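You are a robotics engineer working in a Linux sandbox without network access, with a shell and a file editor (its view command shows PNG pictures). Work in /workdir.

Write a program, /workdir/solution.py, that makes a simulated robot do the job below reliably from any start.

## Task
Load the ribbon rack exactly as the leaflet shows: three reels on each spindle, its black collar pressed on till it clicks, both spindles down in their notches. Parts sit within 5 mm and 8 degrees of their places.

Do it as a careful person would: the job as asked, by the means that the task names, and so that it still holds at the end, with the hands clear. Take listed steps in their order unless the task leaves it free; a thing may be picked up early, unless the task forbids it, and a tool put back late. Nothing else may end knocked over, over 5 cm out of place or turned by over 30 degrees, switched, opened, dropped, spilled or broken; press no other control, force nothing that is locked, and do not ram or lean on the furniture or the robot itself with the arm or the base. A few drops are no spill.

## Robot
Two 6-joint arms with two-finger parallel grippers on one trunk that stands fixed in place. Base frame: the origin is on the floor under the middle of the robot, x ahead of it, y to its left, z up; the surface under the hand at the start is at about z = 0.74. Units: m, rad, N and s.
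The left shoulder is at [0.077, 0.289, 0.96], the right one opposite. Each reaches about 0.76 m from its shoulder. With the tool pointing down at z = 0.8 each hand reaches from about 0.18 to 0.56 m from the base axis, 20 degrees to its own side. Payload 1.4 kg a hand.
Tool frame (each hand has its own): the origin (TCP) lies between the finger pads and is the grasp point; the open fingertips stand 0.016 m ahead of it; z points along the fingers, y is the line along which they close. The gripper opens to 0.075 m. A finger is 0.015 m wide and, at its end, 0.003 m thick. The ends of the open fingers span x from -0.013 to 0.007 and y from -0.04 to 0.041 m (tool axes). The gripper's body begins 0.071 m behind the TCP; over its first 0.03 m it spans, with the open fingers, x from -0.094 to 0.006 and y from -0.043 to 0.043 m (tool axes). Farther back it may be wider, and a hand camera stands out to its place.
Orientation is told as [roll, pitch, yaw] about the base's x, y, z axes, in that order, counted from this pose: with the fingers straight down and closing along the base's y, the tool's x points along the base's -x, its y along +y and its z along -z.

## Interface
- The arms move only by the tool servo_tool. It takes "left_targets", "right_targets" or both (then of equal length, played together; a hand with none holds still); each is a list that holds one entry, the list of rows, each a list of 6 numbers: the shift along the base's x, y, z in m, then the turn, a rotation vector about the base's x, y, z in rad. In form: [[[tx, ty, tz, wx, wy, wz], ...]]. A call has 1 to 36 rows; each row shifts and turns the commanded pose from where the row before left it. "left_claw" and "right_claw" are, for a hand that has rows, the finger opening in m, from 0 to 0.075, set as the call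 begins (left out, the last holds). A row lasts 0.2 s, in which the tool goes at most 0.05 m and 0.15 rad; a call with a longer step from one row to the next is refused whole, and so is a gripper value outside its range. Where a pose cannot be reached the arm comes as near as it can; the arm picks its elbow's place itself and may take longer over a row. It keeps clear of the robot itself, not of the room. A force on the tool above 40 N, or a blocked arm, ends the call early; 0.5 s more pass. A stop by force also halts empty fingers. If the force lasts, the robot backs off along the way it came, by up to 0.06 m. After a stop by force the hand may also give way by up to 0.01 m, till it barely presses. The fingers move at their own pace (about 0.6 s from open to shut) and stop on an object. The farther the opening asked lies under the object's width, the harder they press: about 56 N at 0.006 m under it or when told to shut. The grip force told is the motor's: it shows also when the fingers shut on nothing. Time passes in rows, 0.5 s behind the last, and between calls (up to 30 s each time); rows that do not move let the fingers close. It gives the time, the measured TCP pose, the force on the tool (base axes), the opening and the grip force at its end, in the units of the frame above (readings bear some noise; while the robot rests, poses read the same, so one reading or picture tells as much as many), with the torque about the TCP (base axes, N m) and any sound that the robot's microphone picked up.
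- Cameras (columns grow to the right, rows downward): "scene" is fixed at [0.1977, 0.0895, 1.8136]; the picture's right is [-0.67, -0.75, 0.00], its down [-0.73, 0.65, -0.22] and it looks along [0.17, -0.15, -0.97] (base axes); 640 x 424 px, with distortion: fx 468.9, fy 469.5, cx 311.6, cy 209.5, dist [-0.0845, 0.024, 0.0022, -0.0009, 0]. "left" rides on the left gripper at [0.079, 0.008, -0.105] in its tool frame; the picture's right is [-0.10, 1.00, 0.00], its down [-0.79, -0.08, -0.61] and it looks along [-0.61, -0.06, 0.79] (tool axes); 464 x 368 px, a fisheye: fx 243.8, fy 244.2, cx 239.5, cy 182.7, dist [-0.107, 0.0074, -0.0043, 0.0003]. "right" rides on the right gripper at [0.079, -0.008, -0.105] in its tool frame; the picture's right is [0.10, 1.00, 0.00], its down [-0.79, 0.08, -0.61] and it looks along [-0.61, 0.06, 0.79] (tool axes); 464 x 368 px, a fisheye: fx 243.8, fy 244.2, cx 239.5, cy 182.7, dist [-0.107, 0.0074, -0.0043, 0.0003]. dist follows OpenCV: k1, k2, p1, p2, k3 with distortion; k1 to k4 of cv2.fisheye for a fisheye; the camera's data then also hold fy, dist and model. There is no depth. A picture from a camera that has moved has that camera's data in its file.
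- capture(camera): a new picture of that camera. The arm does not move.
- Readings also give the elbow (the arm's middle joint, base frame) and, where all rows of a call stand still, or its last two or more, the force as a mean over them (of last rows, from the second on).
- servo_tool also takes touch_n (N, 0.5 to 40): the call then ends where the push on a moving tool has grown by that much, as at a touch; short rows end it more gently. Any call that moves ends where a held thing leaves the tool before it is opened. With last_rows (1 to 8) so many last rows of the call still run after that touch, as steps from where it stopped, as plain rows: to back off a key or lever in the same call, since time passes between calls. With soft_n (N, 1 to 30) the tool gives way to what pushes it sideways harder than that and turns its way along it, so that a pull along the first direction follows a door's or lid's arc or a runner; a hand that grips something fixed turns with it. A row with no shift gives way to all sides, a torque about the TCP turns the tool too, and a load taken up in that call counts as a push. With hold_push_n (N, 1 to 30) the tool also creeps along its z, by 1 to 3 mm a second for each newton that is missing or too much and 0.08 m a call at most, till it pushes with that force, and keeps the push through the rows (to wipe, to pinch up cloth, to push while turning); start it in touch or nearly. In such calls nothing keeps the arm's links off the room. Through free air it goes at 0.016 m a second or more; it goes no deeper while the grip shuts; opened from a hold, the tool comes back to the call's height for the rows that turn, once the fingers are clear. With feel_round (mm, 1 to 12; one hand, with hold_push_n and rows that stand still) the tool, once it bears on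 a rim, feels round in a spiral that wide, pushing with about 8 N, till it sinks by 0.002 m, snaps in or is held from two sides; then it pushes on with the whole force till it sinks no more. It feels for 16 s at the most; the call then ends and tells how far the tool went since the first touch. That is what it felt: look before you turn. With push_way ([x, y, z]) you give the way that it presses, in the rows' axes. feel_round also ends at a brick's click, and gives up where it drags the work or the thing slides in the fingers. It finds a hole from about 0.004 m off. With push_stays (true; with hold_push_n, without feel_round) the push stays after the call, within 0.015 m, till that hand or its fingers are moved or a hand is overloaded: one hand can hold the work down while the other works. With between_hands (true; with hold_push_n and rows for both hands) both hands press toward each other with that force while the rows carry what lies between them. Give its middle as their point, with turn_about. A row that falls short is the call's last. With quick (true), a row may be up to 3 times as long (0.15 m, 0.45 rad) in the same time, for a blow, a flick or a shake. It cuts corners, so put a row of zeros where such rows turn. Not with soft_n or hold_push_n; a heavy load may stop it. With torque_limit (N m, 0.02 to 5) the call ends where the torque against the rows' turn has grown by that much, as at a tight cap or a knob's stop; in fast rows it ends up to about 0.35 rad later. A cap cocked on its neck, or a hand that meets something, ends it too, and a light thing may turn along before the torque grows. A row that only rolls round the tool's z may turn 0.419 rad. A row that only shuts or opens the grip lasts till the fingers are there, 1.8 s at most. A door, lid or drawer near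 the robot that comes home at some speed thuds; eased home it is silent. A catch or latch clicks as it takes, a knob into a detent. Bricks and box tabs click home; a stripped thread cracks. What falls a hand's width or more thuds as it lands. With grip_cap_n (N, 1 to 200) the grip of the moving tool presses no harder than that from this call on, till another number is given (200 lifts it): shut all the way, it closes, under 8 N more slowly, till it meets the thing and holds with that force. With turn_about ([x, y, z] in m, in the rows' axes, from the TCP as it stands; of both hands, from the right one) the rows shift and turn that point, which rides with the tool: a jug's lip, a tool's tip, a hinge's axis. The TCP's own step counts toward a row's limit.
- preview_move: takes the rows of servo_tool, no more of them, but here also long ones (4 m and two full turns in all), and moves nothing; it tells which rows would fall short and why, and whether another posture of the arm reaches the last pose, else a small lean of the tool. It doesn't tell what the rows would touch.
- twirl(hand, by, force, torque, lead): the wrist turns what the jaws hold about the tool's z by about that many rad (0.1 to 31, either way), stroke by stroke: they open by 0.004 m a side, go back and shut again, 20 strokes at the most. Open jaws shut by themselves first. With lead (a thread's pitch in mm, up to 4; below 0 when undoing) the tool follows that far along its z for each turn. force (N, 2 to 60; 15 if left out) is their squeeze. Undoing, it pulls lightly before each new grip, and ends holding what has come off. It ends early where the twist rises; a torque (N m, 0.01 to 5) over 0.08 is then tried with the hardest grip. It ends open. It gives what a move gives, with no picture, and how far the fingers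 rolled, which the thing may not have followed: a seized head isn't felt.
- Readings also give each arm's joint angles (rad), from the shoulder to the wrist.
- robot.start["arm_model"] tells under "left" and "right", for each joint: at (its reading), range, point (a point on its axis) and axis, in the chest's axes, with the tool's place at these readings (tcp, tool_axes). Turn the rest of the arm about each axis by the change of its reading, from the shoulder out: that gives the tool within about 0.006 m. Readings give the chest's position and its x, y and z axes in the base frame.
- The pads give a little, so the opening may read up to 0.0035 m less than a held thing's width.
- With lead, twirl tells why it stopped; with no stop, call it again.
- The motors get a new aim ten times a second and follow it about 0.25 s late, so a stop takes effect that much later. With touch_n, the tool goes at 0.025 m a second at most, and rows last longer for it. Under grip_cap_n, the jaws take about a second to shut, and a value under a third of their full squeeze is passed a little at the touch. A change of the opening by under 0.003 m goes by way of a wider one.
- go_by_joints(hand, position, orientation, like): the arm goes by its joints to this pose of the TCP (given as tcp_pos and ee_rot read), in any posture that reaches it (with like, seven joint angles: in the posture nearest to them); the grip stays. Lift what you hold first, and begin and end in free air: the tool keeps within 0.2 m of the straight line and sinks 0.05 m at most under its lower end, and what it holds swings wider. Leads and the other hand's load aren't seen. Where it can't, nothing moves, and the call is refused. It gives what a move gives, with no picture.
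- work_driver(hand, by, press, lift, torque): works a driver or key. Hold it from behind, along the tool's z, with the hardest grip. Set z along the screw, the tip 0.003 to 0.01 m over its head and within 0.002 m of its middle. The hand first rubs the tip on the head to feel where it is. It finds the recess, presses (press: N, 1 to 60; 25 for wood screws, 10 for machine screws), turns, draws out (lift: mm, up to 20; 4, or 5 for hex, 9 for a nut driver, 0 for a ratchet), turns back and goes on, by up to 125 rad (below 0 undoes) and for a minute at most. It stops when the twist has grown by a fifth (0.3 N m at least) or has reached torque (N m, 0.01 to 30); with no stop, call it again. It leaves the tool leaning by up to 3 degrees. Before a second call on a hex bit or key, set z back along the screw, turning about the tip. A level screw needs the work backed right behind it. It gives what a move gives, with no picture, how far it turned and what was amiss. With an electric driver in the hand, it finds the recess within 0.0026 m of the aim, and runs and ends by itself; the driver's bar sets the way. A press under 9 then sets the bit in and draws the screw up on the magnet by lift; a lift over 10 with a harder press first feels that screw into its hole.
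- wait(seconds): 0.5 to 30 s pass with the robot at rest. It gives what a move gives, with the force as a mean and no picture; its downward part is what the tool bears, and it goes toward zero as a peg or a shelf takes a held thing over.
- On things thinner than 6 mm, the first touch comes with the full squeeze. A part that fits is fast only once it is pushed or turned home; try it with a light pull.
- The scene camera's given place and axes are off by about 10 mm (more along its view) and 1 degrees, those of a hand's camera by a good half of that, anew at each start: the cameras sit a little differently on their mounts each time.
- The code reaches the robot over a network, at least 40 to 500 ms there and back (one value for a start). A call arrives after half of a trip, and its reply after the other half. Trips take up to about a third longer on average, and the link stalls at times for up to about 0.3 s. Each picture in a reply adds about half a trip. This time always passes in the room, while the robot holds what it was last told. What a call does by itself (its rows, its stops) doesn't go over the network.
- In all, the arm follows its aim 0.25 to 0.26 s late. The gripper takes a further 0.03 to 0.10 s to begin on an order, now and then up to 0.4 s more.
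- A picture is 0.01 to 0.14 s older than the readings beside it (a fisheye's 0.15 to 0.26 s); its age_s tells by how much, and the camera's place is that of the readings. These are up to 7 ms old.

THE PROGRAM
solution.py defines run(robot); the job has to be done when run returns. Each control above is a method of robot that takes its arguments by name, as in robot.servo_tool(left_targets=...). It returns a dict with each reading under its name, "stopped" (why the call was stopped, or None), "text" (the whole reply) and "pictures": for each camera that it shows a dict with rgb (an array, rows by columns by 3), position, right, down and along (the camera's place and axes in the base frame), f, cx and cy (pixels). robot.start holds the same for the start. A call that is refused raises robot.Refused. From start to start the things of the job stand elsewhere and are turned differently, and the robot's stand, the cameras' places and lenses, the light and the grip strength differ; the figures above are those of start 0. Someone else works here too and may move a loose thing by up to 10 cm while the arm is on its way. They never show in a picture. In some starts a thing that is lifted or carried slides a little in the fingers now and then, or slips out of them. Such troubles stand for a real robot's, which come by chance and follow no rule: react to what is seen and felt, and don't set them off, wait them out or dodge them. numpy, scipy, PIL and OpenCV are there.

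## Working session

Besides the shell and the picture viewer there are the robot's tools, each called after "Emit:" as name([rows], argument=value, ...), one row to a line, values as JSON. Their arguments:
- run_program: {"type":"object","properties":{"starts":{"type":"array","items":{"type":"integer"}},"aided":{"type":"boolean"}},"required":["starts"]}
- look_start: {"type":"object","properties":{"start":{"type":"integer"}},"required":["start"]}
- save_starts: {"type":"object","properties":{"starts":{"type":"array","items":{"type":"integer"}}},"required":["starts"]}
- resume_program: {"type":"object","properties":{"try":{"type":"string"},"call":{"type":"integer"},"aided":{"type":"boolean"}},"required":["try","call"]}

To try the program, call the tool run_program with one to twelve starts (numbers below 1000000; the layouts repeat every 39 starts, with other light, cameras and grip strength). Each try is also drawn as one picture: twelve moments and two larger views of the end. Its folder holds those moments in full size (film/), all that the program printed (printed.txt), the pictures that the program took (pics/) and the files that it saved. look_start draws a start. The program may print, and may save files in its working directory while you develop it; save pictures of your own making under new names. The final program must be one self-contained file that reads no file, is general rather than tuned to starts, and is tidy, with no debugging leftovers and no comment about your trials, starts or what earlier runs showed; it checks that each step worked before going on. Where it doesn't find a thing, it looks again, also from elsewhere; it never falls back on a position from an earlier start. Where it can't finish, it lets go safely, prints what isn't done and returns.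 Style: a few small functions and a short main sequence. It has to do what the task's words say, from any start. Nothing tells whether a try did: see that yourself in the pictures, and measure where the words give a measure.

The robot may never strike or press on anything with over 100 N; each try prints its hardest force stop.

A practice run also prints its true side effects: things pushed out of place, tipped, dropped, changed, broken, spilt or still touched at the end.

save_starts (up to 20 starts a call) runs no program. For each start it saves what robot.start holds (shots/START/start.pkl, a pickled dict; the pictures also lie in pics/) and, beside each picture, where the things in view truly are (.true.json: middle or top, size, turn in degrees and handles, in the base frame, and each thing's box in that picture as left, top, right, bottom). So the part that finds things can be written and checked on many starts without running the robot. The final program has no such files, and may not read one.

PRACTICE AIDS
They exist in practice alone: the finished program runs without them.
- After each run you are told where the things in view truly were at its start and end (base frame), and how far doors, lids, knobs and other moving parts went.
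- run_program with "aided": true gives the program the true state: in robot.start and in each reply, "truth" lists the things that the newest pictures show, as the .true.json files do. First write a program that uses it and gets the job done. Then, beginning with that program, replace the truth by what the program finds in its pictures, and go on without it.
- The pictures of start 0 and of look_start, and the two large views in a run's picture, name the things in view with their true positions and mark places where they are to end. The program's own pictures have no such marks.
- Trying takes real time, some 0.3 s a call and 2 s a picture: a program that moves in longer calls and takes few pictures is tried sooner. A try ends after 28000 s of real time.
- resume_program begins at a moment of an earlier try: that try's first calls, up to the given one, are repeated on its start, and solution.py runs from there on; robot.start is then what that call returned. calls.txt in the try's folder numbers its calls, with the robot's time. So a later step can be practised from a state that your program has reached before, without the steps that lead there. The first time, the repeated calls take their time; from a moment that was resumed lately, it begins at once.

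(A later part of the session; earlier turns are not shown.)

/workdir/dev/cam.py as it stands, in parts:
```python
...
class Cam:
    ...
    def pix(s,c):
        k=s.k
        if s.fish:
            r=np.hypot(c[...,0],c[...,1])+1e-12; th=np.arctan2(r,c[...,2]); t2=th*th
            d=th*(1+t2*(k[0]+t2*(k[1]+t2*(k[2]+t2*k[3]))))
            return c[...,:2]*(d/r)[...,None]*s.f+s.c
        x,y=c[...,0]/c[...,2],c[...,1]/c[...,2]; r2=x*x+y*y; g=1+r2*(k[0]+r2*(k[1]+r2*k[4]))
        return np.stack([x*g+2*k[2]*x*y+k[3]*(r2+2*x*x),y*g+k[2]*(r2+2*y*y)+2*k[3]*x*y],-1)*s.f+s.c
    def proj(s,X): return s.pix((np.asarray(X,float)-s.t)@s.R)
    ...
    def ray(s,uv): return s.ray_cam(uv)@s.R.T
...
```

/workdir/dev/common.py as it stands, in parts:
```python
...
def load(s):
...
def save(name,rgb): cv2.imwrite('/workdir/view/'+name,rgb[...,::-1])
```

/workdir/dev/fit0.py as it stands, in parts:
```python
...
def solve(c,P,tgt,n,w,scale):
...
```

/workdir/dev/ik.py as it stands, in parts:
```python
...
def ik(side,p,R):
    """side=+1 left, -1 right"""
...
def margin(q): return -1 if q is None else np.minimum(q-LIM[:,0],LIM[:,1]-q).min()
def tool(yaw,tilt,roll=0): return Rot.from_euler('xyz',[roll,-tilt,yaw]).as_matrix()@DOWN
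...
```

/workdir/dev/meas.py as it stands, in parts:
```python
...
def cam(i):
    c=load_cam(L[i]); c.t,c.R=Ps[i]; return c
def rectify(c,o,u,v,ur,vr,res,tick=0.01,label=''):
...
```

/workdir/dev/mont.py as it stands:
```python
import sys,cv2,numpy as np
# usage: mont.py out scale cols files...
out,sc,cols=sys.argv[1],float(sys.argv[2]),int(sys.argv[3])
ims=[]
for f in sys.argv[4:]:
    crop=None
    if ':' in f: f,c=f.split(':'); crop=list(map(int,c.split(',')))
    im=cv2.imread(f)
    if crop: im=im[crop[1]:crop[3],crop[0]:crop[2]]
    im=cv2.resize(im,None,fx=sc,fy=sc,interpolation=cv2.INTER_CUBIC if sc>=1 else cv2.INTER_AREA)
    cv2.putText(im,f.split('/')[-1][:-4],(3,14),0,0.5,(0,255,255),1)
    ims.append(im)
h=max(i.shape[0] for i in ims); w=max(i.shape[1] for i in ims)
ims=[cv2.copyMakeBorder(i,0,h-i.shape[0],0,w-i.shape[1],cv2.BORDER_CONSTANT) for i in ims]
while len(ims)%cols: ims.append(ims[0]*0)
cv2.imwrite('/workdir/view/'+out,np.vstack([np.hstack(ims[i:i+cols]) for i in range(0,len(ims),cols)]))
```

View /workdir/view/a.png

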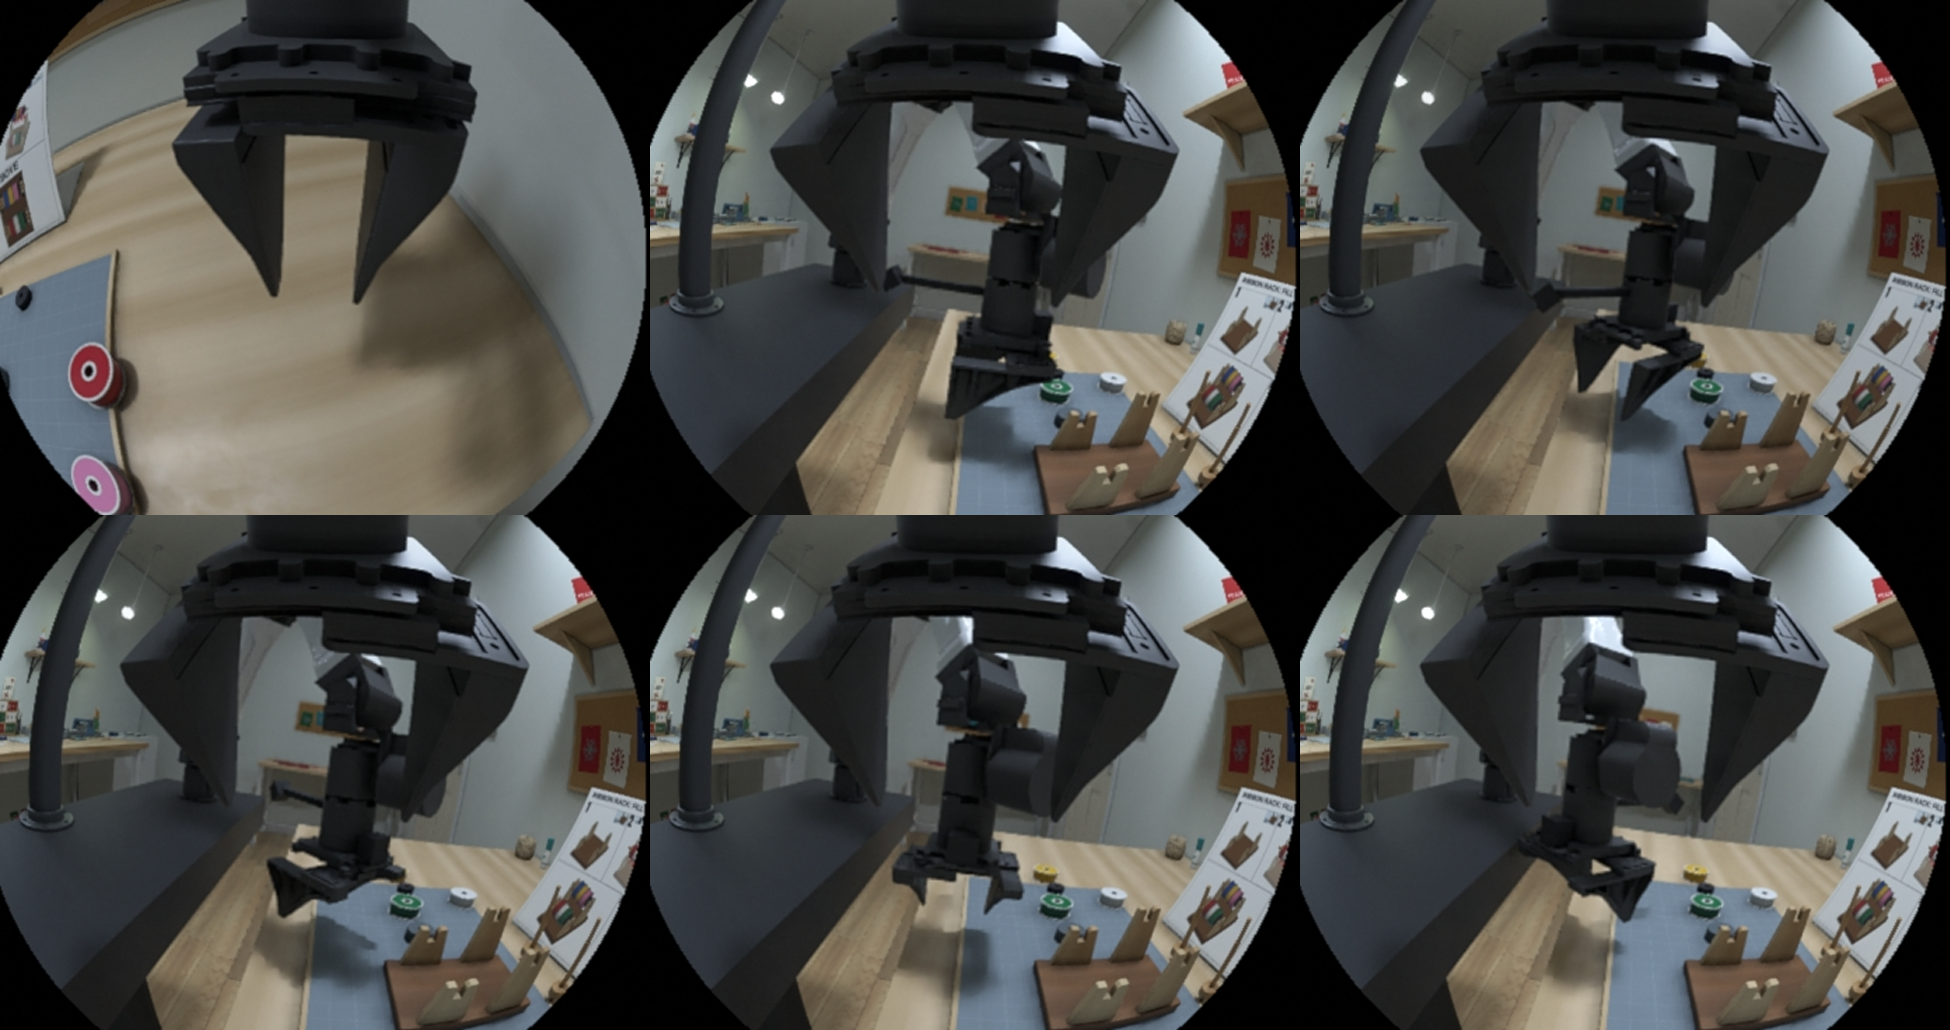

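View /workdir/view/b.png

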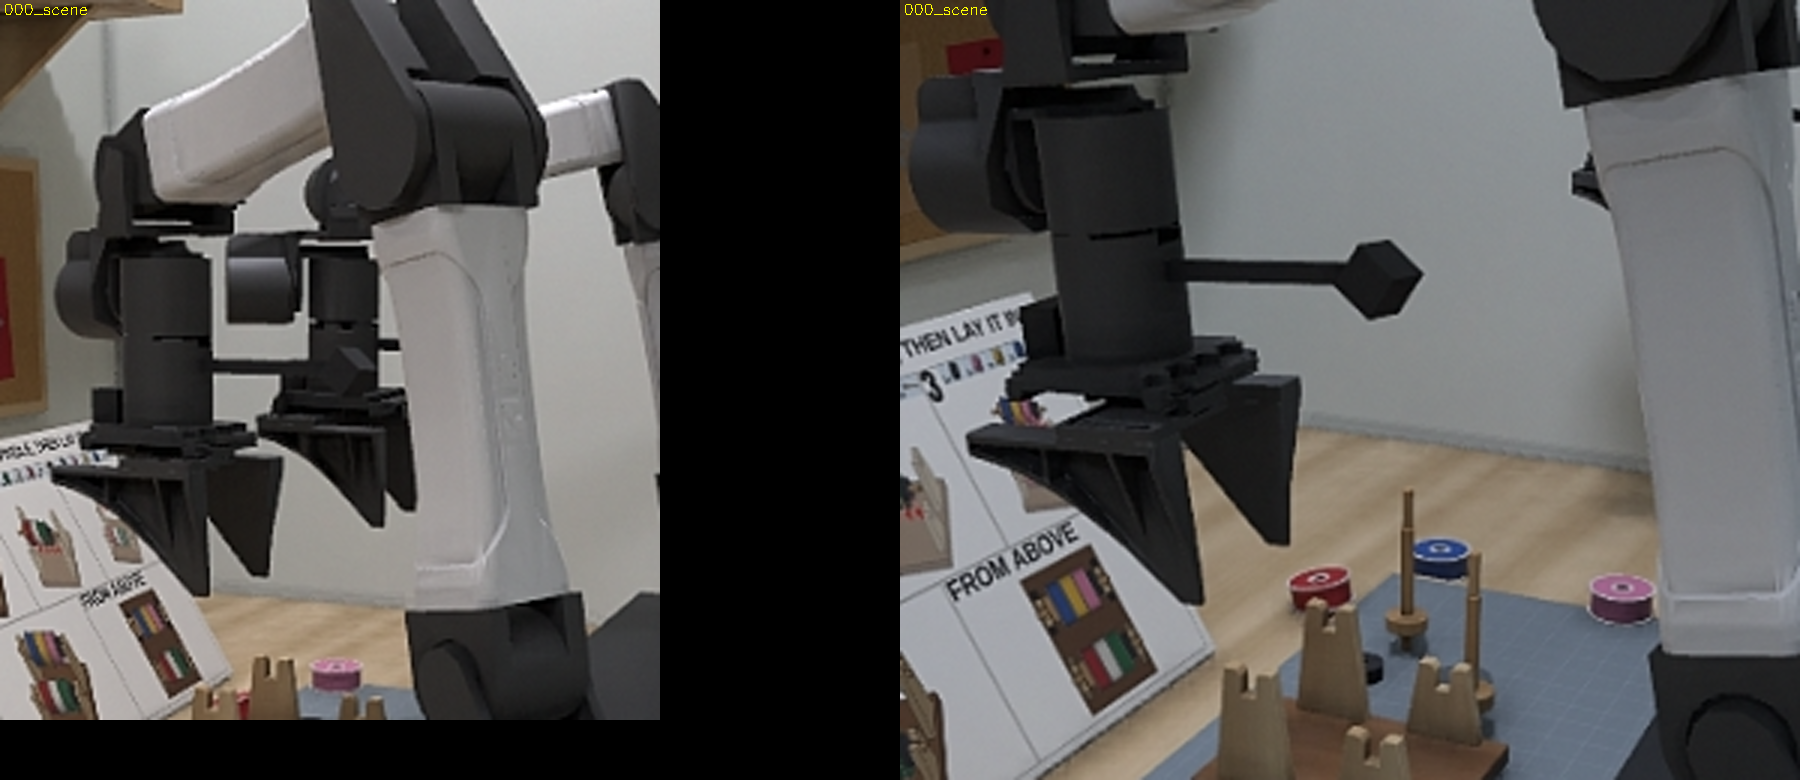

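```bash
cd /workdir/dev; cat > fing.py <<'E'
from cam import *; from common import *; from ik import DOWN
from scipy.ndimage import map_coordinates
L=pickle.load(open('../runs/005_start9/log.pkl','rb'))
np.set_printoptions(precision=1,suppress=True,linewidth=200)
for h in ('right','left'):
    S=[l for l in L if l['cam']==h and l['tag'].startswith('open')][:4]
    r=S[0]['r']; Rt=Rot.from_euler('xyz',r[h+'_ee_rot']).as_matrix()@DOWN; c=Cam(S[0]['pic']); mR=Rt.T@c.R; mt=Rt.T@(c.t-r[h+'_tcp_pos'])
    print(h,mt*1e3,mR.round(4).tolist())
    s=np.arange(-0.9,0.9,0.001)
    for phi in np.r_[np.arange(29,36,0.5),np.arange(36,66,2)]:
        a=np.radians(phi); rays=np.stack([-np.sin(a)+0*s,s,np.cos(a)+0*s],1); uv=c.pix(rays@mR); E=[];O=[]
        for l in S:
            g=map_coordinates(l['pic']['rgb'].astype(float)[...,0],[uv[:,1],uv[:,0]],order=1)
            bg=np.percentile(g,70); fg=np.percentile(g,1); m=g<(bg*0.8+fg)/2
            k=np.where(np.diff(m.astype(int)))[0]
            if len(k)==4: E.append(s[k]); O.append(l['r'][h+'_opening'])
        if len(E)<2: continue
        E=np.array(E);O=np.array(O)
        o=[]
        for j,(p,q) in enumerate(((1,2),(0,3))):
            k,b=np.polyfit(O,E[:,q]-E[:,p],1); rho=1/k
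            o+=[(mt[0]-rho*np.sin(a))*1e3,(mt[2]+rho*np.cos(a))*1e3,b*rho/2*1e3,(mt[1]+rho*(E[:,q]+E[:,p]).mean()/2)*1e3]
        print(phi,len(E),'inner x,z,thick,ymid',np.array(o[:4]),'outer',np.array(o[4:]))
E
python3 fing.py
```

```text
right [  79.5   -7.4 -105.8] [[0.0972, -0.7869, -0.6093], [0.9953, 0.0766, 0.0598], [-0.0004, -0.6122, 0.7907]]
29.0 4 inner x,z,thick,ymid [-11501.7  20787.3  10961.2   7176.9] outer [  8916.3 -16047.8 -14799.2    648.8]
29.5 4 inner x,z,thick,ymid [-10422.   18455.6   9796.7   6393.1] outer [  7245.  -12770.8 -11762.7    445.5]
30.0 4 inner x,z,thick,ymid [-7613.4 13218.7  7096.5  4575.6] outer [ 4119.1 -7102.6 -6508.    205.7]
30.5 3 inner x,z,thick,ymid [-1367.6  2350.9  1331.    810.9] outer [ 4130.  -6982.2 -6382.8   162.8]
48.0 4 inner x,z,thick,ymid [-29.5  -7.6   1.2  -1. ] outer [  6.1 -39.7  20.   -0.7]
50.0 4 inner x,z,thick,ymid [-32.  -12.3   1.2  -1. ] outer [  5.9 -44.1  21.8  -0.6]
52.0 4 inner x,z,thick,ymid [-35.9 -15.6   1.6  -1. ] outer [  5.1 -47.7  23.8  -0.2]
54.0 4 inner x,z,thick,ymid [-40. -19.   2.  -1.] outer [  4.5 -51.3  24.8   0.3]
56.0 4 inner x,z,thick,ymid [-43.3 -22.9   2.3  -1. ] outer [  4.4 -55.2  24.9   0.3]
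58.0 2 inner x,z,thick,ymid [-46.9 -26.8   2.5  -1. ] outer [-25.9 -40.   36.1  -3.9]
left [  78.8    6.8 -105.9] [[-0.0974, -0.787, -0.6092], [0.9952, -0.0768, -0.06], [0.0004, -0.6121, 0.7908]]
29.0 4 inner x,z,thick,ymid [13.4 12.1  0.4 -3.1] outer [15.2  8.8  3.1 -2.8]
29.5 4 inner x,z,thick,ymid [12.1 11.9  0.4 -3.2] outer [15.   6.9  3.5 -2.9]
30.0 4 inner x,z,thick,ymid [10.9 11.8  0.4 -3.2] outer [15.2  4.3  3.9 -2.9]
30.5 4 inner x,z,thick,ymid [ 9.9 11.1  0.2 -3.1] outer [15.2  2.1  4.2 -2.9]
31.0 4 inner x,z,thick,ymid [ 8.3 11.4  0.3 -3.1] outer [15.   0.4  4.7 -2.9]
31.5 4 inner x,z,thick,ymid [ 7.1 11.1  0.3 -3.1] outer [15.1 -2.   5.  -2.9]
32.0 4 inner x,z,thick,ymid [ 5.8 10.9  0.2 -3.1] outer [14.8 -3.5  5.5 -3. ]
32.5 4 inner x,z,thick,ymid [ 4.6 10.5  0.2 -3.1] outer [14.8 -5.4  5.8 -2.9]
33.0 4 inner x,z,thick,ymid [ 3.7  9.8  0.2 -3.1] outer [14.7 -7.2  6.2 -3. ]
33.5 4 inner x,z,thick,ymid [ 2.8  8.9  0.2 -3.1] outer [14.8 -9.3  6.5 -2.9]
34.0 4 inner x,z,thick,ymid [ 1.8  8.3  0.3 -3.2] outer [ 15.  -11.3   6.7  -2.9]
34.5 4 inner x,z,thick,ymid [ 0.5  8.   0.4 -3.2] outer [ 14.9 -13.    7.   -2.9]
35.0 4 inner x,z,thick,ymid [-0.5  7.3  0.5 -3.3] outer [ 15.1 -14.9   7.3  -2.9]
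35.5 4 inner x,z,thick,ymid [-1.3  6.4  0.5 -3.3] outer [ 15.2 -16.7   7.7  -3. ]
36.0 4 inner x,z,thick,ymid [-2.2  5.6  0.6 -3.3] outer [ 15.1 -18.2   8.3  -3. ]
38.0 4 inner x,z,thick,ymid [-5.7  2.3  0.6 -3.4] outer [ 14.8 -24.   10.9  -3.1]
40.0 4 inner x,z,thick,ymid [-8.7 -1.7  0.6 -3.2] outer [ 15.1 -30.   13.   -3.2]
42.0 4 inner x,z,thick,ymid [-11.7  -5.4   0.8  -3.1] outer [ 15.  -35.1  15.2  -3.2]
44.0 4 inner x,z,thick,ymid [-14.4  -9.4   0.8  -3.1] outer [ 15.1 -39.9  17.2  -3.2]
46.0 4 inner x,z,thick,ymid [-18.  -12.4   1.2  -3.3] outer [ 15.2 -44.5  18.9  -3.2]
48.0 4 inner x,z,thick,ymid [-20.8 -16.2   1.3  -3.3] outer [ 15.  -48.4  20.8  -3.2]
50.0 4 inner x,z,thick,ymid [-24.1 -19.5   1.6  -3.4] outer [ 15.1 -52.4  22.3  -3.3]
52.0 4 inner x,z,thick,ymid [-30.7 -20.4   3.1  -3.1] outer [ 14.6 -55.7  23.8  -3.7]
54.0 3 inner x,z,thick,ymid [-19.1 -34.8   2.2  -0.5] outer [ 13.9 -58.7  24.8  -3.8]
56.0 3 inner x,z,thick,ymid [-17.3 -41.1   1.6  -0.1] outer [ 13.8 -62.1  24.8  -3.8]
58.0 4 inner x,z,thick,ymid [-37.3 -33.3   3.9  -2.4] outer [ -8.8 -51.1  30.5   2.6]
62.0 2 inner x,z,thick,ymid [ -4.8 -61.5 -24.1 -16.4] outer [ 192.9 -166.6  -96.8   16.4]
```

```bash
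cd /workdir/dev; python3 -c "
from cam import *; from common import *
o=[]
for s in (6,14,32,3):
    d,T=load(s); c=Cam(d['pictures']['scene']); im=cv2.resize(c.rgb,None,fx=1.5,fy=1.5)
    def poly(P,col):
        P=np.array(P,float); Q=np.vstack([np.linspace(P[i],P[(i+1)%len(P)],10) for i in range(len(P))]); cv2.polylines(im,[((c.proj(Q)+.5)*1.5-.5).round().astype(np.int32)],True,col,1)
    l=[t for t in T if 'leaf' in t['name']][0]; a=np.radians(l['yaw']+90); f=np.array([np.cos(a),np.sin(a),0]); w=np.array([-f[1],f[0],0]); b=np.array(l['centre'])*[1,1,0]+[0,0,.74]-0.0965*f
    up=f*0.134+[0,0,0.265]
    poly([b+.21*w,b-.21*w,b-.21*w+up,b+.21*w+up],(255,0,0))
    for z in (0.89,0.84): poly([(0.13,.4,z),(0.13,-.4,z),(-.13,-.4,z),(-.13,.4,z)],(0,255,0))
    bc=np.array([t for t in T if 'board' in t['name']][0]['centre']); bc[2]=.749
    poly([bc+[.15,.34,0],bc+[.15,-.34,0],bc+[-.15,-.34,0],bc+[-.15,.34,0]],(255,255,0))
    o.append(im)
save('a.png',np.vstack([np.hstack(o[:2]),np.hstack(o[2:])]))
"
```

```text
(no output)
```

View /workdir/view/a.png

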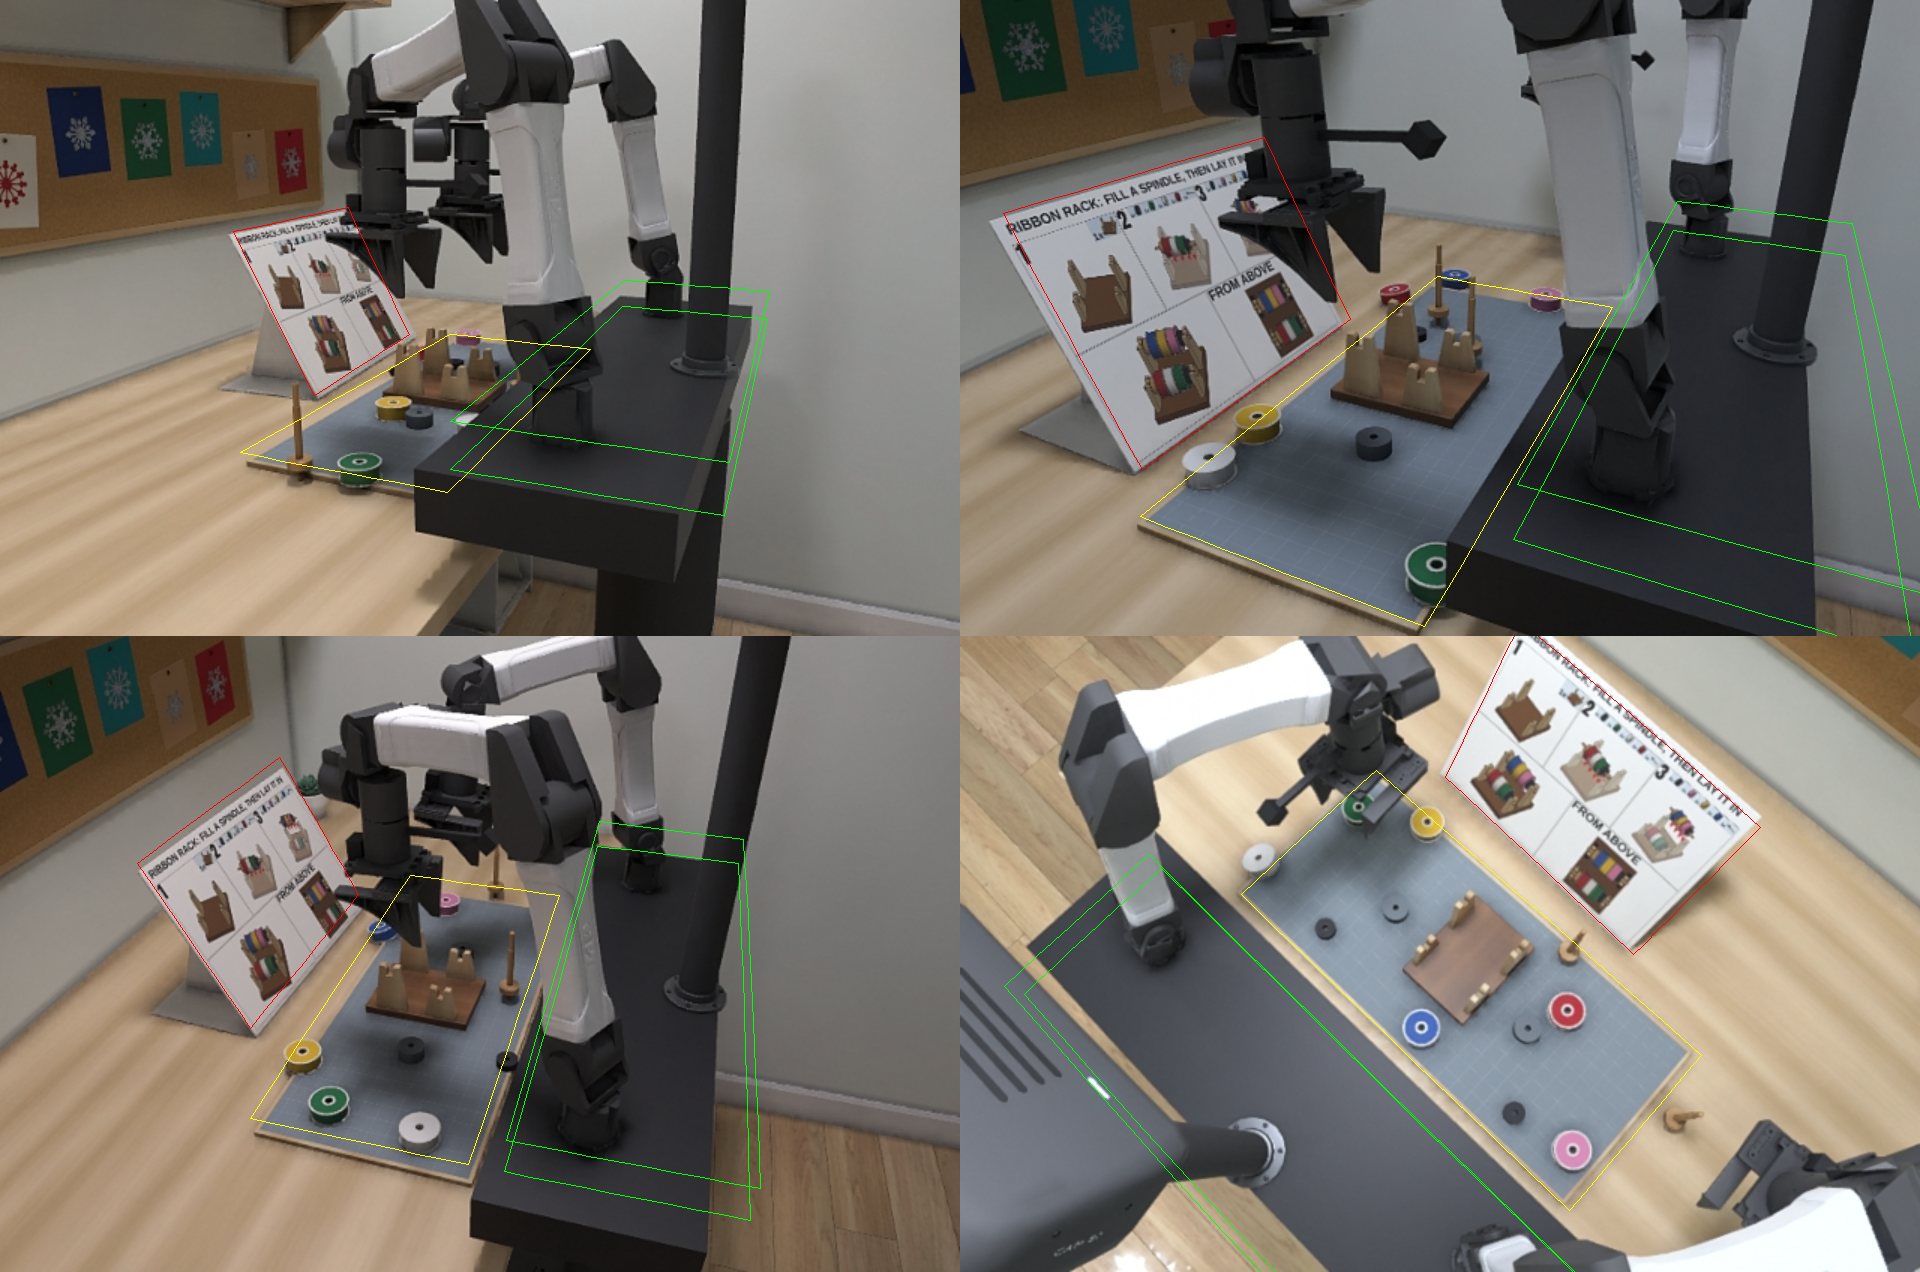

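```bash
cd /workdir/dev; python3 -c "
from cam import *; from common import *
A=np.zeros((3,3));b=np.zeros(3)
for s,uv in ((6,(415,471)),(14,(487,541)),(32,(470,572)),(3,(152,228))):
    c=Cam(load(s)[0]['pictures']['scene']); r=c.ray(np.array(uv)/1.5); M=np.eye(3)-np.outer(r,r); A+=M; b+=M@c.t
P=np.linalg.solve(A,b); print(P)
c=Cam(load(6)[0]['pictures']['scene']); print(c.proj(P)*1.5, c.proj(P-[0,0,.06])*1.5)
from meas import *
for i in (19,17,30):
    c=cam(i); save('p%d.png'%i,rectify(c,-O*[1,1,0]+[0,0,0.86-.749],(0,-1,0),(1,0,0),(-0.55,0.55) ,(0.05,0.25),0.001,tick=0.05))
from ik import *
def Rx(a): return rot([a,0,0])
rad=np.radians
for rack in ((0.36,-0.115,0),(0.36,0.085,0),(0.41,0.035,0),(0.46,-0.065,0),(0.46,0.085,0),(0.51,0.085,0),(0.51,-0.065,0),(0.513,0.067,45)):
  B=rot([0,0,rad(rack[2])]); Ob=np.array([rack[0],rack[1],.749])-B@[.02,0,0]
  print('rack',rack)
  for side in (1,-1):
    line=''
    for th in (-65,-55,-45,-35,35,45,55,65):
        pk=[[y for y in range(-180,180,10) if all(margin(ik(side,Ob+B@[0,sy,z],B@tool(rad(y),rad(th))))>0.08 for z in (0.062,0.1))] for sy in (0.135,-0.135)]
        pl=[[f for f in range(-40,41,10) if all(margin(ik(side,Ob+B@[x,0,z+dz],B@rot([0,-rad(f),0])@Rx(np.pi/2)@tool(rad(-90*np.sign(th)),rad(th))))>0.08 for dz in (0,0.05))] for x,z in ((-.02,.055),(.06,.081))]
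        line+=' %d:L%dR%d '%(th,len(pk[0]),len(pk[1]))+'/'.join('%d..%d'%(p[0],p[-1]) if p else '-' for p in pl)+' |'
    print('  ','left ' if side>0 else 'right',line)
"; python3 mont.py a.png 1 1 ../view/p19.png ../view/p17.png ../view/p30.png
```

```text
[0.13168323 0.46003769 0.86354401]
[421.22321755 469.39861031] [422.16264925 529.33208386]
rack (0.36, -0.115, 0)
   left   -65:L8R0 -/- | -55:L10R0 -/- | -45:L10R0 -/- | -35:L12R0 -/- | 35:L20R5 -/- | 45:L18R10 -/- | 55:L18R12 -/- | 65:L16R12 -/- |
   right  -65:L6R12 -40..40/-20..40 | -55:L8R14 -40..40/-30..40 | -45:L8R16 -40..40/-30..40 | -35:L10R22 -40..40/-30..40 | 35:L21R19 -40..40/-40..40 | 45:L19R18 -40..40/-40..40 | 55:L18R14 -40..40/-30..40 | 65:L17R8 -40..40/-30..40 |
rack (0.36, 0.085, 0)
   left   -65:L11R6 -/- | -55:L14R7 -/- | -45:L17R8 -/- | -35:L21R9 -/- | 35:L20R21 -/- | 45:L18R19 40..40/- | 55:L14R18 10..40/20..40 | 65:L8R17 0..40/10..40 |
   right  -65:L0R7 -30..40/-10..40 | -55:L1R9 -40..40/-20..40 | -45:L1R11 -40..40/-30..40 | -35:L1R13 -40..40/-40..40 | 35:L9R20 -/- | 45:L12R19 -/- | 55:L13R17 -/- | 65:L13R16 -/- |
rack (0.41, 0.035, 0)
   left   -65:L8R2 -/- | -55:L10R6 -/- | -45:L12R6 -/- | -35:L15R6 -/- | 35:L20R17 -/- | 45:L19R17 -/- | 55:L17R17 30..40/- | 65:L16R16 10..40/30..40 |
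   right  -65:L2R7 -30..40/-10..40 | -55:L2R8 -40..40/-10..40 | -45:L2R10 -40..40/-20..40 | -35:L2R12 -40..40/-40..40 | 35:L12R20 -/- | 45:L14R19 -/- | 55:L14R17 -/- | 65:L14R16 -/- |
rack (0.46, -0.065, 0)
   left   -65:L6R0 -/- | -55:L7R0 -/- | -45:L8R0 -/- | -35:L9R0 -/- | 35:L21R0 -/- | 45:L19R8 -/- | 55:L18R11 -/- | 65:L17R12 -/- |
   right  -65:L4R8 -20..40/0..40 | -55:L4R10 -30..40/-10..40 | -45:L4R10 -30..40/-10..40 | -35:L4R12 -40..40/-20..40 | 35:L16R20 -40..40/-30..40 | 45:L16R19 -40..40/-20..40 | 55:L16R18 -30..40/-20..40 | 65:L16R16 -30..40/-10..40 |
rack (0.46, 0.085, 0)
   left   -65:L7R4 -/- | -55:L8R4 -/- | -45:L11R5 -/- | -35:L13R6 -/- | 35:L20R17 -/- | 45:L19R17 -/- | 55:L17R16 20..40/40..40 | 65:L16R16 10..40/20..40 |
   right  -65:L0R5 -10..40/10..40 | -55:L0R7 -20..40/10..40 | -45:L0R7 -30..40/0..40 | -35:L0R9 -40..40/-10..40 | 35:L0R20 -/- | 45:L6R19 -/- | 55:L10R18 -/- | 65:L11R17 -/- |
rack (0.51, 0.085, 0)
   left   -65:L6R2 -/- | -55:L8R3 -/- | -45:L8R4 -/- | -35:L10R4 -/- | 35:L21R13 -/- | 45:L19R15 -/- | 55:L18R15 30..40/- | 65:L17R15 20..40/30..40 |
   right  -65:L0R5 10..40/30..40 | -55:L0R6 0..40/20..40 | -45:L0R6 -10..40/10..40 | -35:L0R6 -30..40/0..40 | 35:L0R19 -/- | 45:L0R17 -/- | 55:L7R17 -/- | 65:L9R17 -/- |
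rack (0.51, -0.065, 0)
   left   -65:L4R0 -/- | -55:L6R0 -/- | -45:L6R0 -/- | -35:L7R0 -/- | 35:L19R0 -/- | 45:L18R3 -/- | 55:L17R9 -/- | 65:L17R11 -/- |
   right  -65:L2R5 -10..40/10..40 | -55:L3R7 -20..40/0..40 | -45:L4R8 -20..40/0..40 | -35:L3R9 -30..40/-10..40 | 35:L13R20 -40..40/-20..40 | 45:L13R19 -30..40/-10..40 | 55:L15R18 -20..40/-10..40 | 65:L15R17 -20..40/0..40 |
rack (0.513, 0.067, 45)
   left   -65:L7R0 -/- | -55:L8R0 -/- | -45:L11R0 -/- | -35:L12R0 -/- | 35:L20R0 -/- | 45:L19R8 -/- | 55:L17R10 -/- | 65:L16R12 -/- |
   right  -65:L1R0 10..40/30..40 | -55:L2R0 20..40/40..40 | -45:L2R2 -/40..40 | -35:L2R2 -/- | 35:L13R9 -/- | 45:L14R11 30..40/- | 55:L14R13 30..40/- | 65:L15R13 20..40/40..40 |
```

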